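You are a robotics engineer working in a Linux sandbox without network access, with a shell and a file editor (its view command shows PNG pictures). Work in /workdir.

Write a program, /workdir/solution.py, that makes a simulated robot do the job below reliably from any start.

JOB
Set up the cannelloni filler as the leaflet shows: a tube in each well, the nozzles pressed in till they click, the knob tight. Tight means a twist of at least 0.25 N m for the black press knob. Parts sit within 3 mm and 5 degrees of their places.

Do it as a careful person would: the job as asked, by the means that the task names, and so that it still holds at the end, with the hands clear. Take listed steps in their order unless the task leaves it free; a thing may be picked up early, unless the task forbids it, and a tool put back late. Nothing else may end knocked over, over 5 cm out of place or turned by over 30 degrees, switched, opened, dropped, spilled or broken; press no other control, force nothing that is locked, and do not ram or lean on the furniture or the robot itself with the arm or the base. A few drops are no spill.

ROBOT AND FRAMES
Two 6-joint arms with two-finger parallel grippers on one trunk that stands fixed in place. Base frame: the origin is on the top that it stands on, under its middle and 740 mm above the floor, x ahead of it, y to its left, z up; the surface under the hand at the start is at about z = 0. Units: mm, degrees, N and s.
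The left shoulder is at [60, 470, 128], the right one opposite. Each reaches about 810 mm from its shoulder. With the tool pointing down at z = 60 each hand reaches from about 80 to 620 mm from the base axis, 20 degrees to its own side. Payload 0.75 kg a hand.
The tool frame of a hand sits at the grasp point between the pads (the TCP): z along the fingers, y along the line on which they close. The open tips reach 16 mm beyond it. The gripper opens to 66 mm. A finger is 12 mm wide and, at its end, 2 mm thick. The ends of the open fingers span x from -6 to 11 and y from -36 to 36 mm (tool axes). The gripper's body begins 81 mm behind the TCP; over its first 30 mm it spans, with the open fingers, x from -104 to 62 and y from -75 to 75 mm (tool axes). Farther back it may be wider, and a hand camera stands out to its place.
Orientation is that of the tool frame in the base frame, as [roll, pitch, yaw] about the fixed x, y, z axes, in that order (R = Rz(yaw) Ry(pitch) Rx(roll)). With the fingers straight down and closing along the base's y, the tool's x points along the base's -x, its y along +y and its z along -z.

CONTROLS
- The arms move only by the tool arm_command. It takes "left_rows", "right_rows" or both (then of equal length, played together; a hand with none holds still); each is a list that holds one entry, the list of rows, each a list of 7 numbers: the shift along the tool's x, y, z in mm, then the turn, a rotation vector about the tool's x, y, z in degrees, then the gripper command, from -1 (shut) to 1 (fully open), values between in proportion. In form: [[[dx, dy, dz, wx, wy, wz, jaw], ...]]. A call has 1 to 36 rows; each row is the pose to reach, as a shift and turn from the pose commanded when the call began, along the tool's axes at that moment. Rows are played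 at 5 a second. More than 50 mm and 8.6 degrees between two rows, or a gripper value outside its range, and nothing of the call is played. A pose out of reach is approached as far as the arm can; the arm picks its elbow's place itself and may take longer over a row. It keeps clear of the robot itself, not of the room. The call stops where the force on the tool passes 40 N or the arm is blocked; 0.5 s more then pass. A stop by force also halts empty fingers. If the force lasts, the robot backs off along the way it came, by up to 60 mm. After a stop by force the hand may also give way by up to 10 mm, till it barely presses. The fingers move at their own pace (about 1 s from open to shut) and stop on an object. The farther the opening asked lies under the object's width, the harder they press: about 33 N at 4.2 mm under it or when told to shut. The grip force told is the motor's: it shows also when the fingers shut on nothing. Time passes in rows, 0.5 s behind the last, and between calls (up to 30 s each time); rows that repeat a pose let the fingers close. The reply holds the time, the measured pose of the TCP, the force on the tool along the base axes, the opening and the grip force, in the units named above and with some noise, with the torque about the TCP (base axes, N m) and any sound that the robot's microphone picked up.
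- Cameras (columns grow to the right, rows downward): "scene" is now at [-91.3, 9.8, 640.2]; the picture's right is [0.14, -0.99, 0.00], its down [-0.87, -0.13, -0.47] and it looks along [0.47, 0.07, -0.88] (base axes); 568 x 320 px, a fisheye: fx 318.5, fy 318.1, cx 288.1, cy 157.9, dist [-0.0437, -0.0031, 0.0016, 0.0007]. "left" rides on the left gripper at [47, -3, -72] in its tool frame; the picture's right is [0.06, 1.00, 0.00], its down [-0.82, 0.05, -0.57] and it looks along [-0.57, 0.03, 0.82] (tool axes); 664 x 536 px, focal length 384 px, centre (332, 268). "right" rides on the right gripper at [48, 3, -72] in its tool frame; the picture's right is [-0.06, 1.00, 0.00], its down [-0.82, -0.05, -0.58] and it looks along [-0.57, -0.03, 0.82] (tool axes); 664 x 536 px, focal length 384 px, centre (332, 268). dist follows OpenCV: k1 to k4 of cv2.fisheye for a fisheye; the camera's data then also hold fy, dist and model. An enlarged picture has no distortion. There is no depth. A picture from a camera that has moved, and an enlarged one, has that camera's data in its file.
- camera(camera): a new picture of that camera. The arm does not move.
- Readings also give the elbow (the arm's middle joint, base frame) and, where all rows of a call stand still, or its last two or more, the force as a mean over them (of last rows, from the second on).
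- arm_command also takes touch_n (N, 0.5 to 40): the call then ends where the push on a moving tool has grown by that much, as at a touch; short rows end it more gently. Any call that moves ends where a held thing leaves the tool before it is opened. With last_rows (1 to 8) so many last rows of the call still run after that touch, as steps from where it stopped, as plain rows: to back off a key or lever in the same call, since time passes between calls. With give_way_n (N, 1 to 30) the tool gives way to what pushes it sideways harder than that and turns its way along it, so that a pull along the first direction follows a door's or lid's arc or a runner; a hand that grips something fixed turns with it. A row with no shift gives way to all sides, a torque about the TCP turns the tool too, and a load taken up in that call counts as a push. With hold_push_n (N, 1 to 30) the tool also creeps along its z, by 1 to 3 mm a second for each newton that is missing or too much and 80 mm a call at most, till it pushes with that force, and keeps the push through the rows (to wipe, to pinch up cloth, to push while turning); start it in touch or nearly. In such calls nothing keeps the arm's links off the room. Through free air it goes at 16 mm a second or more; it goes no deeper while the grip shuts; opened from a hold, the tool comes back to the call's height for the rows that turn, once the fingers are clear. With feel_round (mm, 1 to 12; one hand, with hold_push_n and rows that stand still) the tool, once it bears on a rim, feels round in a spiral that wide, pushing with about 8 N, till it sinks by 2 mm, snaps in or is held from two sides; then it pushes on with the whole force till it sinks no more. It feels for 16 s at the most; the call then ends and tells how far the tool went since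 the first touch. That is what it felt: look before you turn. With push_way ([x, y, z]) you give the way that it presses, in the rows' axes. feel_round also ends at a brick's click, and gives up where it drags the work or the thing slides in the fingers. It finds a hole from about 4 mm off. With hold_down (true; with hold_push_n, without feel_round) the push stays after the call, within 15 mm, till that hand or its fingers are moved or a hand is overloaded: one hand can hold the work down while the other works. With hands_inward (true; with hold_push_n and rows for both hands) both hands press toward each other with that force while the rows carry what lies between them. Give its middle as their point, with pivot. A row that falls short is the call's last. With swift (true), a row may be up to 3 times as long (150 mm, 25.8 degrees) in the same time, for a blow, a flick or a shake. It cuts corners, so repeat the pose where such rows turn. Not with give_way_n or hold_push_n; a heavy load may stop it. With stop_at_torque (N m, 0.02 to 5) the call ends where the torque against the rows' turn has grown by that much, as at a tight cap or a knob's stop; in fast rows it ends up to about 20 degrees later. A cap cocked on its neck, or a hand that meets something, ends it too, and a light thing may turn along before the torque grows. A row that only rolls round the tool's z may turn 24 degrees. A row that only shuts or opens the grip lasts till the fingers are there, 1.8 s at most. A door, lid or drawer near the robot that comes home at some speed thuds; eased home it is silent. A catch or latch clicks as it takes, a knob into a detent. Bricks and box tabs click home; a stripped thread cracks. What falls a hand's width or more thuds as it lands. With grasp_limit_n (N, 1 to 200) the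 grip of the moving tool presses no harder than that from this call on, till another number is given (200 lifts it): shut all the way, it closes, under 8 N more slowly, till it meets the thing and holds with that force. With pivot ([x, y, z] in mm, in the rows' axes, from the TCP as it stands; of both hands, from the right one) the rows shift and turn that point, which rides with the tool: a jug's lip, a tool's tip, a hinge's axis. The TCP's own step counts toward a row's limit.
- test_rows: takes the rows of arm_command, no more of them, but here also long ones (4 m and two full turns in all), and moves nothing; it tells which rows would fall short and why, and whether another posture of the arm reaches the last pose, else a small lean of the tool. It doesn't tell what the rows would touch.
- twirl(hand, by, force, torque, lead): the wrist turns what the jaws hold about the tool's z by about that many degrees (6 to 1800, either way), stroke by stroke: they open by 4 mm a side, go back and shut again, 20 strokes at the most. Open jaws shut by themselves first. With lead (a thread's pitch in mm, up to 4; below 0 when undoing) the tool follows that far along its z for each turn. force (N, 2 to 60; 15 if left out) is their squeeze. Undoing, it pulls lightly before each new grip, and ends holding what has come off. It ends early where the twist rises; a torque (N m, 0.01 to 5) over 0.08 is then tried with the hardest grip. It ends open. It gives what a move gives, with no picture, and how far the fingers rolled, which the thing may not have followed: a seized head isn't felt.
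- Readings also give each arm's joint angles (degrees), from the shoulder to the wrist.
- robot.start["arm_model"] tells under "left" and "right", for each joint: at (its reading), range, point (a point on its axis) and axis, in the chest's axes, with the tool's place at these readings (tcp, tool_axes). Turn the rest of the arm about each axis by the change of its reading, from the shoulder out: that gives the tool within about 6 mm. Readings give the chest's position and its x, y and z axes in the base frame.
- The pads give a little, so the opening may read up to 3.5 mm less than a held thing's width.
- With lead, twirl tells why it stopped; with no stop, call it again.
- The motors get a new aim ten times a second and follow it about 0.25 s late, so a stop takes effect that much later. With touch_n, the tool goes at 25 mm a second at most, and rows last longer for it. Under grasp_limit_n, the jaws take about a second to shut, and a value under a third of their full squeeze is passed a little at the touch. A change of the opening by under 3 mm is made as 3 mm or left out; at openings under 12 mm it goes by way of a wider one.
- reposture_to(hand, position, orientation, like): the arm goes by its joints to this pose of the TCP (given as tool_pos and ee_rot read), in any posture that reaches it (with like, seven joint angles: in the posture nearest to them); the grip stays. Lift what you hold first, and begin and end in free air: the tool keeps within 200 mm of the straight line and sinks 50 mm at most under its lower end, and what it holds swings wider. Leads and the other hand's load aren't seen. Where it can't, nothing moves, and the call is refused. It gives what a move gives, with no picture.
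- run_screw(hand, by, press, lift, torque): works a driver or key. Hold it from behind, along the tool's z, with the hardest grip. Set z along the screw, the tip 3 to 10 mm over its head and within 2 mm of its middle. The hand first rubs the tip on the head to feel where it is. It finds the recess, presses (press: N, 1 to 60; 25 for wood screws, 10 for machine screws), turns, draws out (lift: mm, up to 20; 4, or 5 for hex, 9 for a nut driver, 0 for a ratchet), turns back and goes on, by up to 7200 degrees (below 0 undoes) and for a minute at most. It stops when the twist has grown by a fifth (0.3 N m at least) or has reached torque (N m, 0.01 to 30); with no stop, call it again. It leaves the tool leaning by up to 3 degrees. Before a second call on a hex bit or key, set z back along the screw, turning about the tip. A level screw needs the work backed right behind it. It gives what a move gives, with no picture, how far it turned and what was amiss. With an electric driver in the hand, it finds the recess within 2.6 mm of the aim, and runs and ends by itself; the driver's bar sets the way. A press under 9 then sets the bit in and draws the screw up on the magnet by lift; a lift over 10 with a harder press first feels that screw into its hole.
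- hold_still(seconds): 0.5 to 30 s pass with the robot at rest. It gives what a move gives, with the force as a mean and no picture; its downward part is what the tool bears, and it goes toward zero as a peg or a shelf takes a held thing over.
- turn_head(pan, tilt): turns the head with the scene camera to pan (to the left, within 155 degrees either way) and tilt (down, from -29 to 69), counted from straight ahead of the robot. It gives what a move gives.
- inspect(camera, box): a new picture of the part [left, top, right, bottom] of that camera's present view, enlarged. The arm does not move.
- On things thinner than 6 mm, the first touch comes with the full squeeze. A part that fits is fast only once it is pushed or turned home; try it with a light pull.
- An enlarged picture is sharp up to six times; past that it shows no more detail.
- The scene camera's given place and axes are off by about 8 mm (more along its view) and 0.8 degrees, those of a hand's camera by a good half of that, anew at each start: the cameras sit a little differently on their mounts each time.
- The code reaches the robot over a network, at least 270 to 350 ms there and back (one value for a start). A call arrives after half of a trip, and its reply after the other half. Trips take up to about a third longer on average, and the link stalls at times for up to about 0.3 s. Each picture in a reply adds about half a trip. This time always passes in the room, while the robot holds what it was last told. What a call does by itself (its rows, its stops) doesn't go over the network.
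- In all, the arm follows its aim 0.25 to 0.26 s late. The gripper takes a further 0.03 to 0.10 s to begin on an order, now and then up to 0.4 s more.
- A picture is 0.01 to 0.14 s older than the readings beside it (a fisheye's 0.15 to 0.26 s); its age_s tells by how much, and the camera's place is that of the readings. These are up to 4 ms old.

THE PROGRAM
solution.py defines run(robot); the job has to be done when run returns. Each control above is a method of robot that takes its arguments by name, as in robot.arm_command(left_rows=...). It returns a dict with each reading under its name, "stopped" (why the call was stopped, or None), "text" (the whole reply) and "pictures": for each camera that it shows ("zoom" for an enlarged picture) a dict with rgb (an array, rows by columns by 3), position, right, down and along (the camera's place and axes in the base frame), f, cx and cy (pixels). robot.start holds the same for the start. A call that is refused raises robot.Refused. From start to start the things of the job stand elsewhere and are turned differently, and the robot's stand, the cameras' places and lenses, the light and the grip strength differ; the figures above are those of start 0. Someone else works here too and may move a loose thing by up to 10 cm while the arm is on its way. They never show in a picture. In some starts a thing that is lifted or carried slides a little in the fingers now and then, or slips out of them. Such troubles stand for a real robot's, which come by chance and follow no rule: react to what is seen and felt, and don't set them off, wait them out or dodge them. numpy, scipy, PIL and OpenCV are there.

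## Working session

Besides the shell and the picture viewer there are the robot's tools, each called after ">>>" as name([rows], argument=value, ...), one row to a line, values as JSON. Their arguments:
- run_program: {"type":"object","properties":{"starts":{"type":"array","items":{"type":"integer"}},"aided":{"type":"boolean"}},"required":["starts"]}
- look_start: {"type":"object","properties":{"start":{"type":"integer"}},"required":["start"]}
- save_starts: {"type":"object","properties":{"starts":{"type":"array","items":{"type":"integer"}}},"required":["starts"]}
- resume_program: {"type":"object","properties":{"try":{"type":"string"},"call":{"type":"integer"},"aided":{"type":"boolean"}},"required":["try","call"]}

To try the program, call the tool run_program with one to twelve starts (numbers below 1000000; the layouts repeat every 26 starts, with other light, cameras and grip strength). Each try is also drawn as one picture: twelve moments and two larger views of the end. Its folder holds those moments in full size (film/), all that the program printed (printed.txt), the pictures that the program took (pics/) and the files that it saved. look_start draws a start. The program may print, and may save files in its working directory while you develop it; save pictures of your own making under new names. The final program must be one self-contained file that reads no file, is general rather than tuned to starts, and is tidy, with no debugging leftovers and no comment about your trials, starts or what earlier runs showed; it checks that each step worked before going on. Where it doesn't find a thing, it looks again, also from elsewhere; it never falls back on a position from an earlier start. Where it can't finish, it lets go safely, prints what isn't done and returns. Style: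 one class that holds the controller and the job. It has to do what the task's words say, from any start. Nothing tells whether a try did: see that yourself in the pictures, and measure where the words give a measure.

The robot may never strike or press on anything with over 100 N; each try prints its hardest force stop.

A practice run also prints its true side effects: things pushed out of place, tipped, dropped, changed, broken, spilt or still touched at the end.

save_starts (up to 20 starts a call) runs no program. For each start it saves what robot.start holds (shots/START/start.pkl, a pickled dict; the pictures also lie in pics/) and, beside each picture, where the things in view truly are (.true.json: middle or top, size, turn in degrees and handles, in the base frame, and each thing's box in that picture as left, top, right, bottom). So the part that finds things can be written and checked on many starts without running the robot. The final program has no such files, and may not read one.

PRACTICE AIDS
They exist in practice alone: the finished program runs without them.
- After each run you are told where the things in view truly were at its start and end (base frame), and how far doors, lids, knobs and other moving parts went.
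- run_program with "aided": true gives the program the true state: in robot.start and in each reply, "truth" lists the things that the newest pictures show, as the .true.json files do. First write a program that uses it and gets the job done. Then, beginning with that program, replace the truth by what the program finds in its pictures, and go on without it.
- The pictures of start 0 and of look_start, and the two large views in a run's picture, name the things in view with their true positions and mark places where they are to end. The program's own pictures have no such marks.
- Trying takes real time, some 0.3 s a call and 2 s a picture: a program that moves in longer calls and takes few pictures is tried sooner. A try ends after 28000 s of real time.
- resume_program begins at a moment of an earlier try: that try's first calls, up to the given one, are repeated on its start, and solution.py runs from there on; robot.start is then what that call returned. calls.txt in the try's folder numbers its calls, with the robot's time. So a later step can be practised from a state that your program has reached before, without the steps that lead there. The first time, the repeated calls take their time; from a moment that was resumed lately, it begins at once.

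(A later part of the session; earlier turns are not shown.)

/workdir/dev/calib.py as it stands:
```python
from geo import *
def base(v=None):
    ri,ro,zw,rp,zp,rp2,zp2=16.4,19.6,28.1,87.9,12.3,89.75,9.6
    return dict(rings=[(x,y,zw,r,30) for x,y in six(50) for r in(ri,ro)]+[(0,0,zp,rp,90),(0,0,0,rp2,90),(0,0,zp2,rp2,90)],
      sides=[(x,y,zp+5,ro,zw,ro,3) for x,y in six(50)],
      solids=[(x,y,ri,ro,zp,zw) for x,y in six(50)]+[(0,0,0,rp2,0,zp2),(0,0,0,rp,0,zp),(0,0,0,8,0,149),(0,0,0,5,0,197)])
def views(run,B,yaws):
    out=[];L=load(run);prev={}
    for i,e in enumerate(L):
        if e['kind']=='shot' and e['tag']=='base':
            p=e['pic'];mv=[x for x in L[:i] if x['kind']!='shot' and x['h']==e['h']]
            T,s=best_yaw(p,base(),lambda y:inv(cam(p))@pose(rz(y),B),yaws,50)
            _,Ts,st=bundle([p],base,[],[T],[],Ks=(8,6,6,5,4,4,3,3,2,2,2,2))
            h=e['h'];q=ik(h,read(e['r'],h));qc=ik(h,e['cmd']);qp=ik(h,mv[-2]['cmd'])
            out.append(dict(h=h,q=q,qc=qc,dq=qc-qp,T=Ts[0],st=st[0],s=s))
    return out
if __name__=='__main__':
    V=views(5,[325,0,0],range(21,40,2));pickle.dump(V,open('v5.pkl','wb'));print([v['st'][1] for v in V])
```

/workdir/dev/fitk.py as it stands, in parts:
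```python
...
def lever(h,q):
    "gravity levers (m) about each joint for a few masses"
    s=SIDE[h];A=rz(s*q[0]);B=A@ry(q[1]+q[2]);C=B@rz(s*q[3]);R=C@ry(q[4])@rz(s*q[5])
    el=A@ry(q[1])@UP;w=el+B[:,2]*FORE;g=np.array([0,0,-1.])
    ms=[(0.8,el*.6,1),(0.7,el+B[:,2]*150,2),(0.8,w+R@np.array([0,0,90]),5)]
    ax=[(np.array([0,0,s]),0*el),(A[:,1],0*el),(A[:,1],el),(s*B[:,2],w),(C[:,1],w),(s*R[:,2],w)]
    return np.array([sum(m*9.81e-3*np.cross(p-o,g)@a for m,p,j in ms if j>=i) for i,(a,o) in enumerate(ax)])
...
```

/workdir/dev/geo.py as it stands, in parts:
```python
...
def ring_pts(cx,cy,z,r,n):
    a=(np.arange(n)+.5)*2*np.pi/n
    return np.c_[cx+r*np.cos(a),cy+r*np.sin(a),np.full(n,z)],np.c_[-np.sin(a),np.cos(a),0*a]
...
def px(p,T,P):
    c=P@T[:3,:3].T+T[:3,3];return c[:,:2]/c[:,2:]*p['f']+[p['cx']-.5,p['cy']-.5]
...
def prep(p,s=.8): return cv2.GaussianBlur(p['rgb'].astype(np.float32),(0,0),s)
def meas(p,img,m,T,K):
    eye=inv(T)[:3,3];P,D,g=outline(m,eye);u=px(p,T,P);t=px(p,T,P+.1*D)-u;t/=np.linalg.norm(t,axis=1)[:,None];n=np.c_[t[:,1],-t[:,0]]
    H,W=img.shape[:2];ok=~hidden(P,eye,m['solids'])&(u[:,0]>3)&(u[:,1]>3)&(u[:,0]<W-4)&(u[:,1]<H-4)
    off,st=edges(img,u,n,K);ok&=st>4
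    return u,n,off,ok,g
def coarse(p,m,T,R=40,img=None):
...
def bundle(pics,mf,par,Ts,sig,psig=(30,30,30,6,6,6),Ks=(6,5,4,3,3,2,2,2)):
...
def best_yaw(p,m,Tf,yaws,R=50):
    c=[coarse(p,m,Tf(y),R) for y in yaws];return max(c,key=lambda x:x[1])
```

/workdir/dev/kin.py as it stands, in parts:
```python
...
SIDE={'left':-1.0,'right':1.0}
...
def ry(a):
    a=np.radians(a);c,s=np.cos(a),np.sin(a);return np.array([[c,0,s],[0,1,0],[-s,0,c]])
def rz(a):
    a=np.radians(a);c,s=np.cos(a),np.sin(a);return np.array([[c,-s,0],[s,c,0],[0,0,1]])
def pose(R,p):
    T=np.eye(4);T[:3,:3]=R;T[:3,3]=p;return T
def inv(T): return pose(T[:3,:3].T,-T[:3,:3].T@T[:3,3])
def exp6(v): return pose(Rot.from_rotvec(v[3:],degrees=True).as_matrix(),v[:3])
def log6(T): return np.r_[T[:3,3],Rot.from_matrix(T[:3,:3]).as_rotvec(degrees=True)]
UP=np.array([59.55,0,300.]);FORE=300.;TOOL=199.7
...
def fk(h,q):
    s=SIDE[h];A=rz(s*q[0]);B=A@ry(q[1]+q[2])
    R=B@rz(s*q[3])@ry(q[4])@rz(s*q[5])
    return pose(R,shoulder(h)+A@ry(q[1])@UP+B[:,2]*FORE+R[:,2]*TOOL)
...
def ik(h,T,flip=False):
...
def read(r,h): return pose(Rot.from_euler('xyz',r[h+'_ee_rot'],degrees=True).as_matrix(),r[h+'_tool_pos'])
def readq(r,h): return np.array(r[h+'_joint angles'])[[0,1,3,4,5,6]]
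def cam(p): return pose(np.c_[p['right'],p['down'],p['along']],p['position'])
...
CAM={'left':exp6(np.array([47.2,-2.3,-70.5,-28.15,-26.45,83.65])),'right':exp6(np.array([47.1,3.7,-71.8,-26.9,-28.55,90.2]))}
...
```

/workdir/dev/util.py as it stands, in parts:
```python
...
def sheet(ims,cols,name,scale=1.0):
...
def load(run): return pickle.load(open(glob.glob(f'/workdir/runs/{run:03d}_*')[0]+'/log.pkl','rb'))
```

View /workdir/v/a.png

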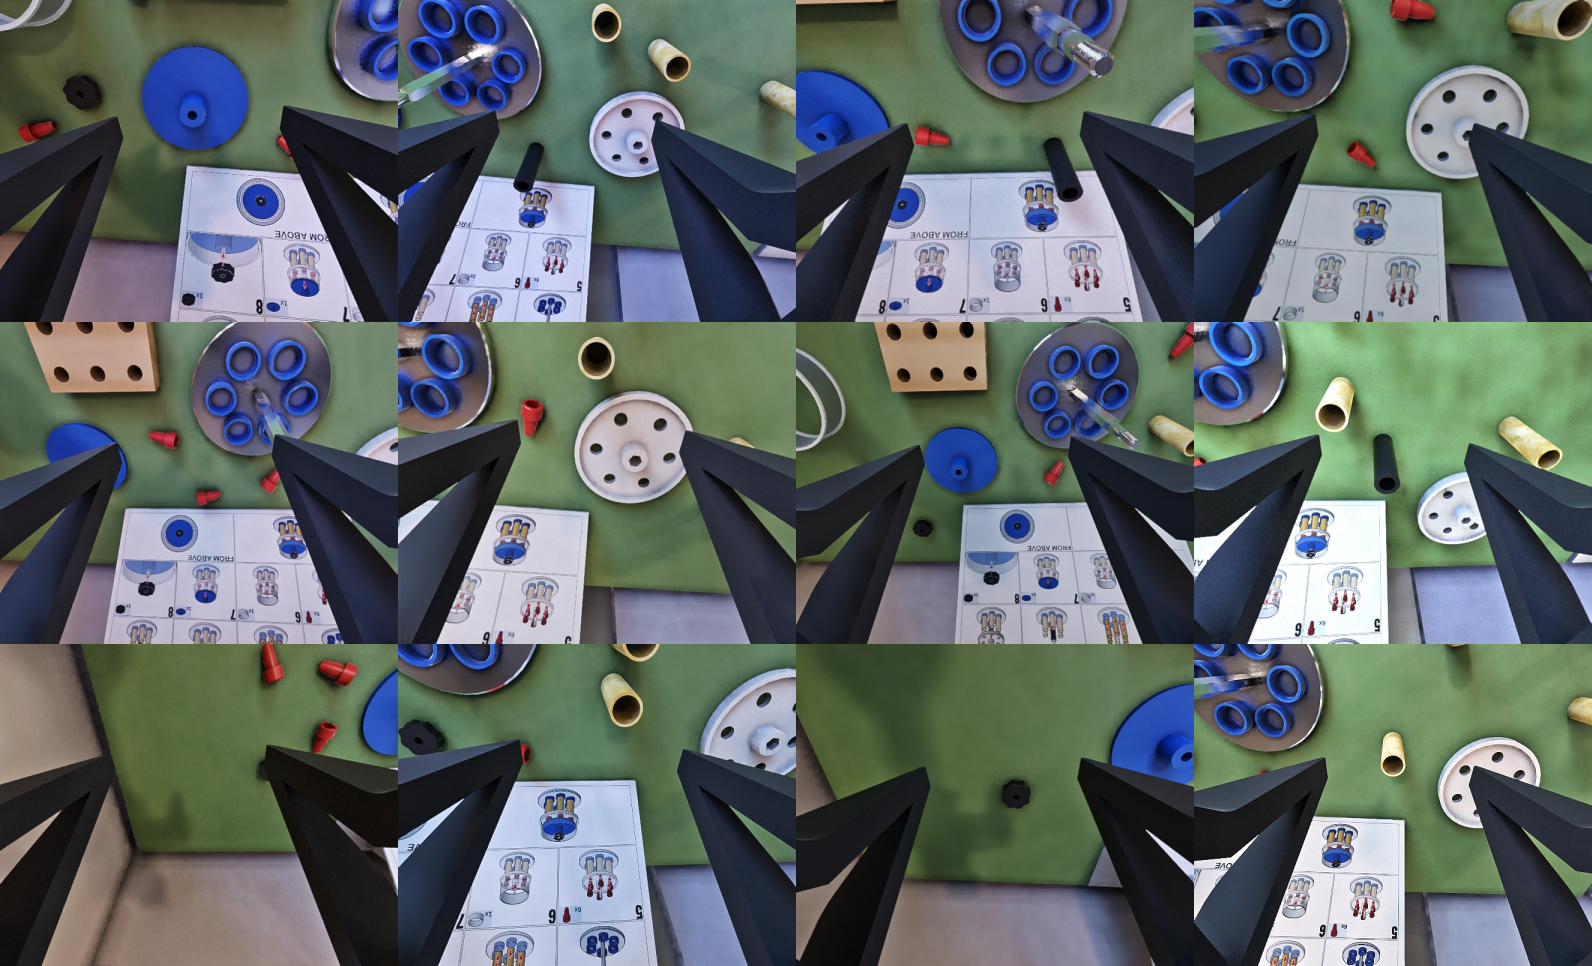

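View /workdir/v/b.png

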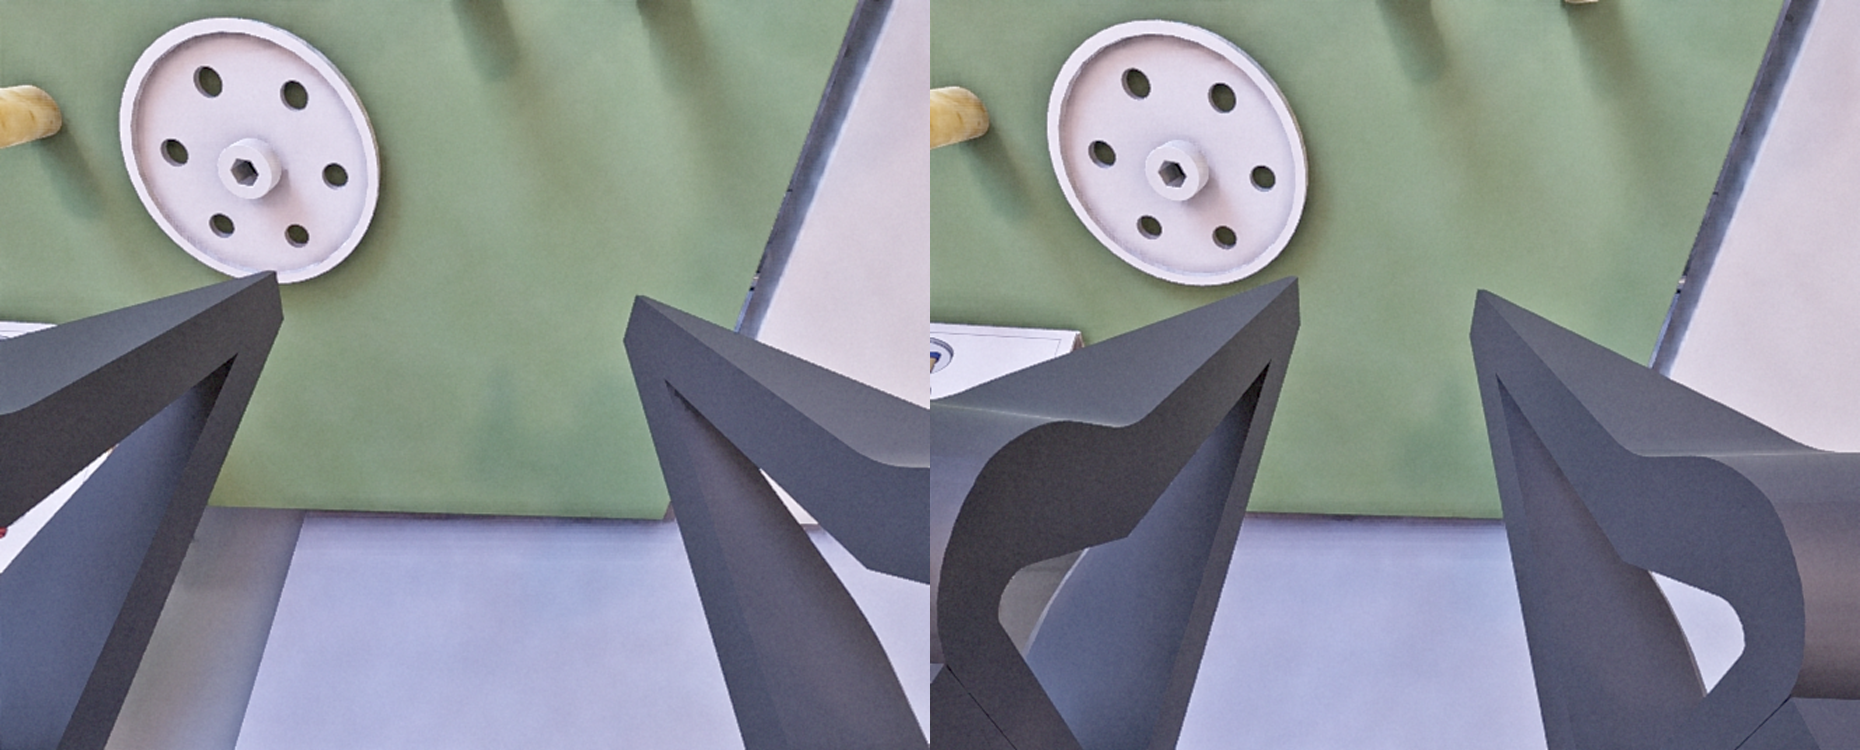

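```bash
cd /workdir/dev; cat > fing.py <<'EOF'
from geo import *
import geo
from scipy.optimize import least_squares
S={e['tag']:e for e in load(6) if e['kind']=='shot'}
def fpts(v,w):
    V=np.array(v).reshape(-1,3);P=[];D=[]
    for s in(-1,1):
        Q=V*[1,s,1]+[0,s*w/2,0]
        for (a,b,n,t0,t1) in((1,0,24,.03,1),(2,3,8,.12,.88),(3,4,24,.03,1)):
            t=np.linspace(t0,t1,n)[:,None];P.append(Q[a]+t*(Q[b]-Q[a]));D.append(np.tile((Q[b]-Q[a])/np.linalg.norm(Q[b]-Q[a]),(n,1)))
    return np.vstack(P),np.vstack(D)
def outl(m,eye):
    P,D=fpts(m['v'],m['w']);return P,D,np.zeros(len(P))
geo.outline=outl
if __name__=='__main__':
    obs={66:[[(0,358),(269,271),(276,274),(283,317),(105,750)],[(930,409),(641,295),(635,297),(624,341),(746,750)]],
     33.1:[[(30,400),(363,277),(368,280),(370,323),(246,750)],[(860,440),(552,290),(547,290),(540,334),(616,750)]]}
    p=S['jaw1']['pic']
    def res(x):
        V=np.array([[x[6],x[7],-20],x[8:11],x[11:14],x[14:17],[x[17],x[18],-20]]);T=inv(CAM['left']@exp6(x[:6]));r=[]
        for w,o in obs.items():
            for s,pts in zip((-1,1),o):
                u=px(p,T,V*[1,s,1]+[0,s*w/2,0]);pts=(np.array(pts)+.5)/1.4-.5
                r+=list((u[1:4]-pts[1:4]).ravel())
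                for a,b in((0,1),(4,3)):
                    d=u[a]-u[b];d/=np.linalg.norm(d);e=pts[a]-u[b];r.append(d[0]*e[1]-d[1]*e[0])
        return np.r_[r,x[:6]/[3,3,3,.45,.45,.45],(x[13]-16)*3,(x[14]+6)*3]
    o=least_squares(res,np.r_[np.zeros(6),22,20,6,2,16,6,0,16,-6,0,16,-22,2]);x=o.x;print(x,o.fun)
    v=np.array([[x[6],x[7],-20],x[8:11],x[11:14],x[14:17],[x[17],x[18],-20]]).ravel()
    pics=[];ws=[];Ts=[];hs=[]
    for k,w in(('jaw1',66),('jaw0.5',49.5),('jaw0',33.05),('jaw-0.5',16.5)):
        pics.append(S[k]['pic']);ws.append(S[k]['r']['left_grip_width']);Ts.append(inv(CAM['left']@exp6(x[:6])));hs.append('left')
    for s in range(13):
        d=pickle.load(open(f'/workdir/shots/{s}/start.pkl','rb'))
        for h in SIDE:
            p=d['pictures'][h];m=dict(v=v,w=66,solids=[]);best=None
            for dz in(-8,-4,0,4,8):
                T0=pose(np.eye(3),[0,0,dz])@inv(CAM[h]);T,sc=coarse(p,m,T0,35)
                c=T[:3,:3]@[0,0,10]+T[:3,3];T0[:3,3]+=c-(T0[:3,:3]@[0,0,10]+T0[:3,3])
                _,T1,st=bundle([p],lambda _:m,[],[T0],[],psig=(5,5,5,.5,.5,.5),Ks=(8,6,4,3,2,2))
                k=st[0][0]*st[0][1]
                if best is None or k>best[0]: best=(k,T1[0])
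            if best[0]>85: pics.append(p);ws.append(66);Ts.append(best[1]);hs.append(h)
    print(len(pics))
    # joint refinement: geometry shared, camera per picture (the four jaw pictures share one)
    imgs=[prep(p) for p in pics];idx=[0]*4+list(range(1,len(pics)-3));X=np.array([log6(inv(CAM[h])@inv(T)) for h,T in zip(hs,Ts)])[3:]
    for K in(3,2,2,1.5):
        M=[]
        for p,img,w,h,i in zip(pics,imgs,ws,hs,idx):
            u,n,off,ok,g=meas(p,img,dict(v=v,w=w,solids=[]),inv(CAM[h]@exp6(X[i])),K);M.append((u+n*off[:,None],n,ok&(abs(off)<K)))
        v0=v.copy()
        def res(z):
            r=[]
            for p,w,h,i,(u,n,ok) in zip(pics,ws,hs,idx,M):
                r+=list((((px(p,inv(CAM[h]@exp6(z[15+6*i:21+6*i])),fpts(z[:15],w)[0])-u)*n).sum(1))[ok]/.5)
            return np.r_[r,(z[15:].reshape(-1,6)/[3,3,3,.45,.45,.45]).ravel(),(z[:15]-v0)/np.array([2,2,.01,2,.3,2,2,.3,2,2,.3,2,2,2,.01])]
        z=least_squares(res,np.r_[v,X.ravel()],loss='soft_l1',max_nfev=8).x;v=z[:15];X=z[15:].reshape(-1,6)
    print(v.reshape(-1,3));print(X.mean(0),X.std(0));print(X[:9]);print([int(m[2].sum()) for m in M])
EOF
time python3 fing.py
```

```text
[  2.     2.17  -1.5   -0.04  -0.64  -0.09   8.73  21.27   4.08   0.47  15.44   3.44  -0.35  16.03  -5.99  -0.18  16.57 -19.33   3.41] [ 0.61  1.7  -0.01  1.11  0.12  2.06 -3.65  0.67  0.61 -1.14  0.52 -1.51  0.25 -2.45 -3.22  0.7  -0.41  0.97 -0.22  0.35 -0.26  0.97 -0.14  0.55 -0.31 -1.04 -0.59  0.06 -0.13 -0.58 -0.22  0.62  0.67
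  0.72 -0.5  -0.08 -1.42 -0.2   0.09  0.03]
26
[[ 14.89  17.82 -20.  ]
 [  6.91   1.13  19.1 ]
 [  2.42  -0.1   16.9 ]
 [ -2.39  -0.13  16.88]
 [-15.79   3.62 -20.  ]]
[ 0.03  0.36  0.26 -0.02  0.1  -0.12] [2.77 1.61 4.25 0.25 0.31 0.35]
[[ 0.82 -0.9  -4.01  0.08  0.21 -0.68]
 [ 0.76 -0.96 -3.95  0.06  0.23 -0.69]
 [-1.58  1.01  4.18 -0.04  0.05  0.44]
 [ 7.33  0.4  -0.6  -0.28  0.55 -0.2 ]
 [-0.92 -2.52  9.58 -0.07 -0.11  0.53]
 [-1.24 -0.08 -1.1   0.17  0.07 -0.15]
 [-0.36  0.76  2.03 -0.34  0.21 -0.57]
 [-4.41  0.29  7.13  0.33  0.3  -0.73]
 [ 0.9  -0.22 -0.33 -0.04 -0.12 -0.38]]
[111, 111, 112, 112, 111, 108, 106, 105, 111, 110, 106, 112, 111, 109, 111, 112, 110, 106, 98, 111, 108, 111, 112, 112, 105, 111]
real	0m17.035s
user	0m19.589s
sys	0m0.843s
```

```bash
cd /workdir/dev; df -h /workdir | tail -1; python3 - <<'EOF'
from fitk import *
import kin
D=[];Q=[]
for run in(5,6,7):
    prev={}
    for e in load(run):
        if e['kind'] in('move','repost'):
            h=e['h'];qc=ik(h,e['cmd']);q=ik(h,read(e['r'],h));Q.append((h,readq(e['r'],h),read(e['r'],h)))
            if h in prev and e['kind']=='move': D.append((qc-prev[h],q-qc,lever(h,q),q))
            prev[h]=qc
dq,er,ta,q=map(np.array,zip(*D))
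for j in range(6):
    m=abs(dq[:,j])>2.5;s=np.sign(dq[m,j]);t=ta[m,j]
    A=np.c_[np.ones(m.sum()),t,-s,-s*abs(t)] if j in(1,2) else np.c_[t,-s] if j in(3,4) else np.c_[-s]
    x=np.linalg.lstsq(A,er[m,j],rcond=None)[0];print(j,m.sum(),x,np.std(A@x-er[m,j]),t.min(),t.max())
def res(x):
    kin.UP[:]=[x[0],0,x[1]];kin.FORE=x[2];kin.TOOL=x[3]
    return np.concatenate([log6(inv(T)@pose(np.eye(3),[x[4],0,x[5]])@kin.fk(h,q)) for h,q,T in Q])
o=least_squares(res,[59.55,300,300,199.7,0,0]);print(o.x,o.fun.reshape(-1,6).std(0),o.fun.reshape(-1,6).mean(0))
EOF
python3 - <<'EOF'
import sys;sys.path.insert(0,'/workdir/dev')
from calib import *
from scipy.optimize import least_squares
V=pickle.load(open('/workdir/dev/v5.pkl','rb'));L=[e for e in load(5) if e['kind']=='shot' and e['tag']=='base']
W=pose(rz(30.2),[327.3,11.2,0]);ims=[]
for i in(1,18,21):
  p=L[i]['pic'];T=V[i]['T']@inv(W)
  for z in(40,):
    xs=np.arange(360,190,-.4);ys=np.arange(-100,-300,-.4)
    P=np.stack(np.broadcast_arrays(xs[:,None],ys[None,:],np.array(float(z))),-1).reshape(-1,3);u=px(p,T,P).reshape(len(xs),len(ys),2).astype(np.float32)
    im=cv2.remap(p['rgb'],u[...,0],u[...,1],cv2.INTER_LINEAR)
    for x in range(200,360,20): cv2.putText(im,str(x),(0,int((360-x)/.4)),0,.4,(255,255,0),1);cv2.line(im,(0,int((360-x)/.4)),(500,int((360-x)/.4)),(255,255,0),1)
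    ims.append(im)
sheet(ims,3,'a')
# block by multi-view fit
import geo
def block(v):
    a,b,h,sx,sy,r=v
    return dict(rings=[(x*sx,y*sy,h,r,24) for x in(-.5,.5) for y in(-1,0,1)],solids=[],box=(a,b,h))
old=geo.outline
def outl(m,eye):
    P,D,g=old(m,eye)
    if 'box' in m:
        a,b,h=m['box'];t=np.linspace(-.9,.9,20)
        for s in(-1,1):
            for z in(0,h):
                k=1 if z or s*eye[0]>a else 1e3;P=np.r_[P,np.c_[0*t+s*a*k,t*b,0*t+z]];D=np.r_[D,np.tile([0,1,0],(20,1))]
                k=1 if z or s*eye[1]>b else 1e3;P=np.r_[P,np.c_[t*a,0*t+s*b*k,0*t+z]];D=np.r_[D,np.tile([1,0,0],(20,1))]
    return P,D,np.zeros(len(P))
geo.outline=outl
v=[50,70,40,56,48,10];ii=(1,18,20,21);pics=[L[i]['pic'] for i in ii]
Ts=[coarse(p,block(v),V[i]['T']@inv(W)@pose(np.eye(3),[275,-200,0]),25)[0] for i,p in zip(ii,pics)]
v,Ts,st=bundle(pics,block,v,Ts,[5,5,5,5,5,2],psig=(10,10,1,.5,.5,2),Ks=(10,10,8,8,6,6,4,4,3,3,2,2));print(v,st,[log6(W@inv(V[i]['T'])@T) for i,T in zip(ii,Ts)])
# leaflet corners from the scene zoom (run 3)
j=json.load(open('/workdir/runs/003_start0/pics/005_zoom.json'));C=cam(j)@exp6(np.array([-4.07,-4.03,2.33,-1.16,.14,-.41]))
uv=np.array([[78,441],[512,448],[540,121],[62,115]])
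def res(x):
    c=np.array([x[0],x[1],2]);R=rz(x[2])@ry(x[3]);P=c+np.array([[0,.5,0],[0,-.5,0],[0,-.5,1],[0,.5,1]])*[0,x[4],x[5]]@R.T
    return (px(j,inv(C),P)-uv).ravel()
o=least_squares(res,[530,-30,0,25,420,300]);print('leaflet',o.x,o.fun)
S={e['tag']:e for e in load(6) if e['kind']=='shot'}
def outk(m,eye):
    r0,r1,r2,rh=m['v'];a=(np.arange(96)+.5)*2*np.pi/96;P=[];D=[]
    for z in(19,0):
        f=lambda a:np.c_[np.cos(a),np.sin(a),0*a]*(r0+r1*np.cos(8*a)+r2*np.cos(16*a))[:,None]+[0,0,z]
        P.append(f(a));D.append((f(a+.001)-f(a))/.02)
    p,d=ring_pts(0,0,19,rh,24);return np.vstack(P+[p]),np.vstack(D+[d]),np.zeros(216)
geo.outline=outk
kn=lambda v:dict(v=v,solids=[(0,0,4,18.5,0,19)]);v=[19.8,1.2,0,4.2];p=S['knob']['pic']
T,s=best_yaw(p,kn(v),lambda y:inv(cam(p))@pose(rz(y),[426,-354,0]),range(0,45,3),120)
v,Ts,st=bundle([p],kn,v,[T],[.1,1,1,1],psig=(30,30,30,2,2,10),Ks=(10,10,8,6,4,3,3,2,2));print('knob',v,st,log6(cam(p)@Ts[0]))
EOF
```

```text
/dev/vda        252G  1.6G   80G   2% /
0 60 [0.08] 0.16590325264309572 0.0 0.0
1 67 [0.01 0.16 0.24 0.07] 0.20359504998744515 0.5939025531459408 7.358398740294316
2 79 [ 0.38  0.03  0.58 -0.05] 0.34847163011356064 2.52251213078332 3.8247097352039967
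3 63 [0.84 0.15] 0.15146343448804986 -0.4872389739376302 0.3453856986816169
4 73 [0.03 0.22] 0.24069351120392132 -0.215512199036626 0.4111063047041146
5 84 [0.2] 0.2128537461151283 -8.226113453164184e-17 1.4478549418841848e-16
[ 59.61 300.01 299.98 199.64   0.01  -0.27] [0.22 0.22 0.27 0.05 0.05 0.06] [ 0.08 -0.02 -0.   -0.    0.05  0.03]
[51.46 67.49 47.59 52.72 44.88  7.3 ] [(51, 0.75), (131, 0.52), (97, 0.76), (60, 0.5)] [array([ 271.59, -208.33,  -18.32,   -0.3 ,   -0.05,   -0.15]), array([ 268.41, -202.  ,  -21.87,    2.44,   -0.26,   -2.45]), array([ 273.68, -201.56,  -14.32,    0.29,    0.38,    0.63]), array([ 277.23, -201.17,  -17.61,   -0.01,    0.35,    2.49])]
leaflet [537.42 -15.35  -0.59  30.41 422.7  302.26] [-0.15  0.25 -0.13 -0.26  0.12  0.16  0.14 -0.16]
knob [19.81  1.1   0.    4.63] [(125, 0.9)] [ 423.79 -346.48    1.17    3.44   -0.82   23.26]
```

```bash
cd /workdir; ls -la . dev runs v shots/0 shots/0/pics; wc -l dev/*.py
```

```text
.:
total 36
drwxr-xr-x  8 agent agent 4096 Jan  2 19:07 .
drwxr-xr-x 22 root  root  4096 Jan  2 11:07 ..
drwxr-xr-x  3 agent agent 4096 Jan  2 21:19 dev
drwxr-xr-x  2 agent agent 4096 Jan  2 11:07 pics
drwxr-xr-x  9 agent agent 4096 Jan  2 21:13 runs
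drwxr-xr-x 15 agent agent 4096 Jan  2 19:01 shots
-rw-r--r--  1 agent agent  913 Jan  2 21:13 solution.py
drwxr-xr-x  3 agent agent 4096 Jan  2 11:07 start0
drwxr-xr-x  2 agent agent 4096 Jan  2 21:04 v

dev:
total 68
drwxr-xr-x 3 agent agent  4096 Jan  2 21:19 .
drwxr-xr-x 8 agent agent  4096 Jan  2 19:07 ..
drwxr-xr-x 2 agent agent  4096 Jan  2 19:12 __pycache__
-rw-r--r-- 1 agent agent  1810 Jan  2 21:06 base.pkl
-rw-r--r-- 1 agent agent  1076 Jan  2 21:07 calib.py
-rw-r--r-- 1 agent agent  3534 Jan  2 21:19 fing.py
-rw-r--r-- 1 agent agent  2409 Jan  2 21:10 fish.py
-rw-r--r-- 1 agent agent  1786 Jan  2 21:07 fitk.py
-rw-r--r-- 1 agent agent  5577 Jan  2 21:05 geo.py
-rw-r--r-- 1 agent agent  4431 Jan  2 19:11 kin.py
-rw-r--r-- 1 agent agent   751 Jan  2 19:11 util.py
-rw-r--r-- 1 agent agent 16194 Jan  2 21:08 v5.pkl

runs:
total 36
drwxr-xr-x 9 agent agent 4096 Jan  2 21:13 .
drwxr-xr-x 8 agent agent 4096 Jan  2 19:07 ..
drwxr-xr-x 3 agent agent 4096 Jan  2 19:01 002_start1
drwxr-xr-x 4 agent agent 4096 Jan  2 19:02 003_start0
drwxr-xr-x 4 agent agent 4096 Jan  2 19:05 004_start0
drwxr-xr-x 4 agent agent 4096 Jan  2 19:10 005_start0
drwxr-xr-x 4 agent agent 4096 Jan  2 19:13 006_start0
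drwxr-xr-x 4 agent agent 4096 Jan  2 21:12 007_start0
drwxr-xr-x 4 agent agent 4096 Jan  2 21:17 008_start0

shots/0:
total 2636
drwxr-xr-x  3 agent agent    4096 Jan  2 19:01 .
drwxr-xr-x 15 agent agent    4096 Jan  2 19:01 ..
drwxr-xr-x  2 agent agent    4096 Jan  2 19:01 pics
-rw-r--r--  1 agent agent 2685504 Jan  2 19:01 start.pkl

shots/0/pics:
total 1292
drwxr-xr-x 2 agent agent   4096 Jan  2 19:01 .
drwxr-xr-x 3 agent agent   4096 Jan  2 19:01 ..
-rw-r--r-- 1 agent agent    195 Jan  1  1970 000_left.json
-rw-r--r-- 1 agent agent 560410 Jan  1  1970 000_left.png
-rw-r--r-- 1 agent agent   2332 Jan  1  1970 000_left.true.json
-rw-r--r-- 1 agent agent    198 Jan  1  1970 000_right.json
-rw-r--r-- 1 agent agent 461296 Jan  1  1970 000_right.png
-rw-r--r-- 1 agent agent   2383 Jan  1  1970 000_right.true.json
-rw-r--r-- 1 agent agent    269 Jan  1  1970 000_scene.json
-rw-r--r-- 1 agent agent 266190 Jan  1  1970 000_scene.png
-rw-r--r-- 1 agent agent   2729 Jan  1  1970 000_scene.true.json

v:
total 7608
drwxr-xr-x 2 agent agent    4096 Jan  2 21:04 .
drwxr-xr-x 8 agent agent    4096 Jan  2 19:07 ..
-rw-r--r-- 1 agent agent  441427 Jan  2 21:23 a.png
-rw-r--r-- 1 agent agent 1568998 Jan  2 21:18 b.png
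-rw-r--r-- 1 agent agent 1385194 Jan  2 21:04 c.png
-rw-r--r-- 1 agent agent 1236286 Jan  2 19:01 s0.png
-rw-r--r-- 1 agent agent 3140055 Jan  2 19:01 scenes.png
   18 dev/calib.py
   58 dev/fing.py
   34 dev/fish.py
   30 dev/fitk.py
   99 dev/geo.py
   78 dev/kin.py
   13 dev/util.py
  330 total
```

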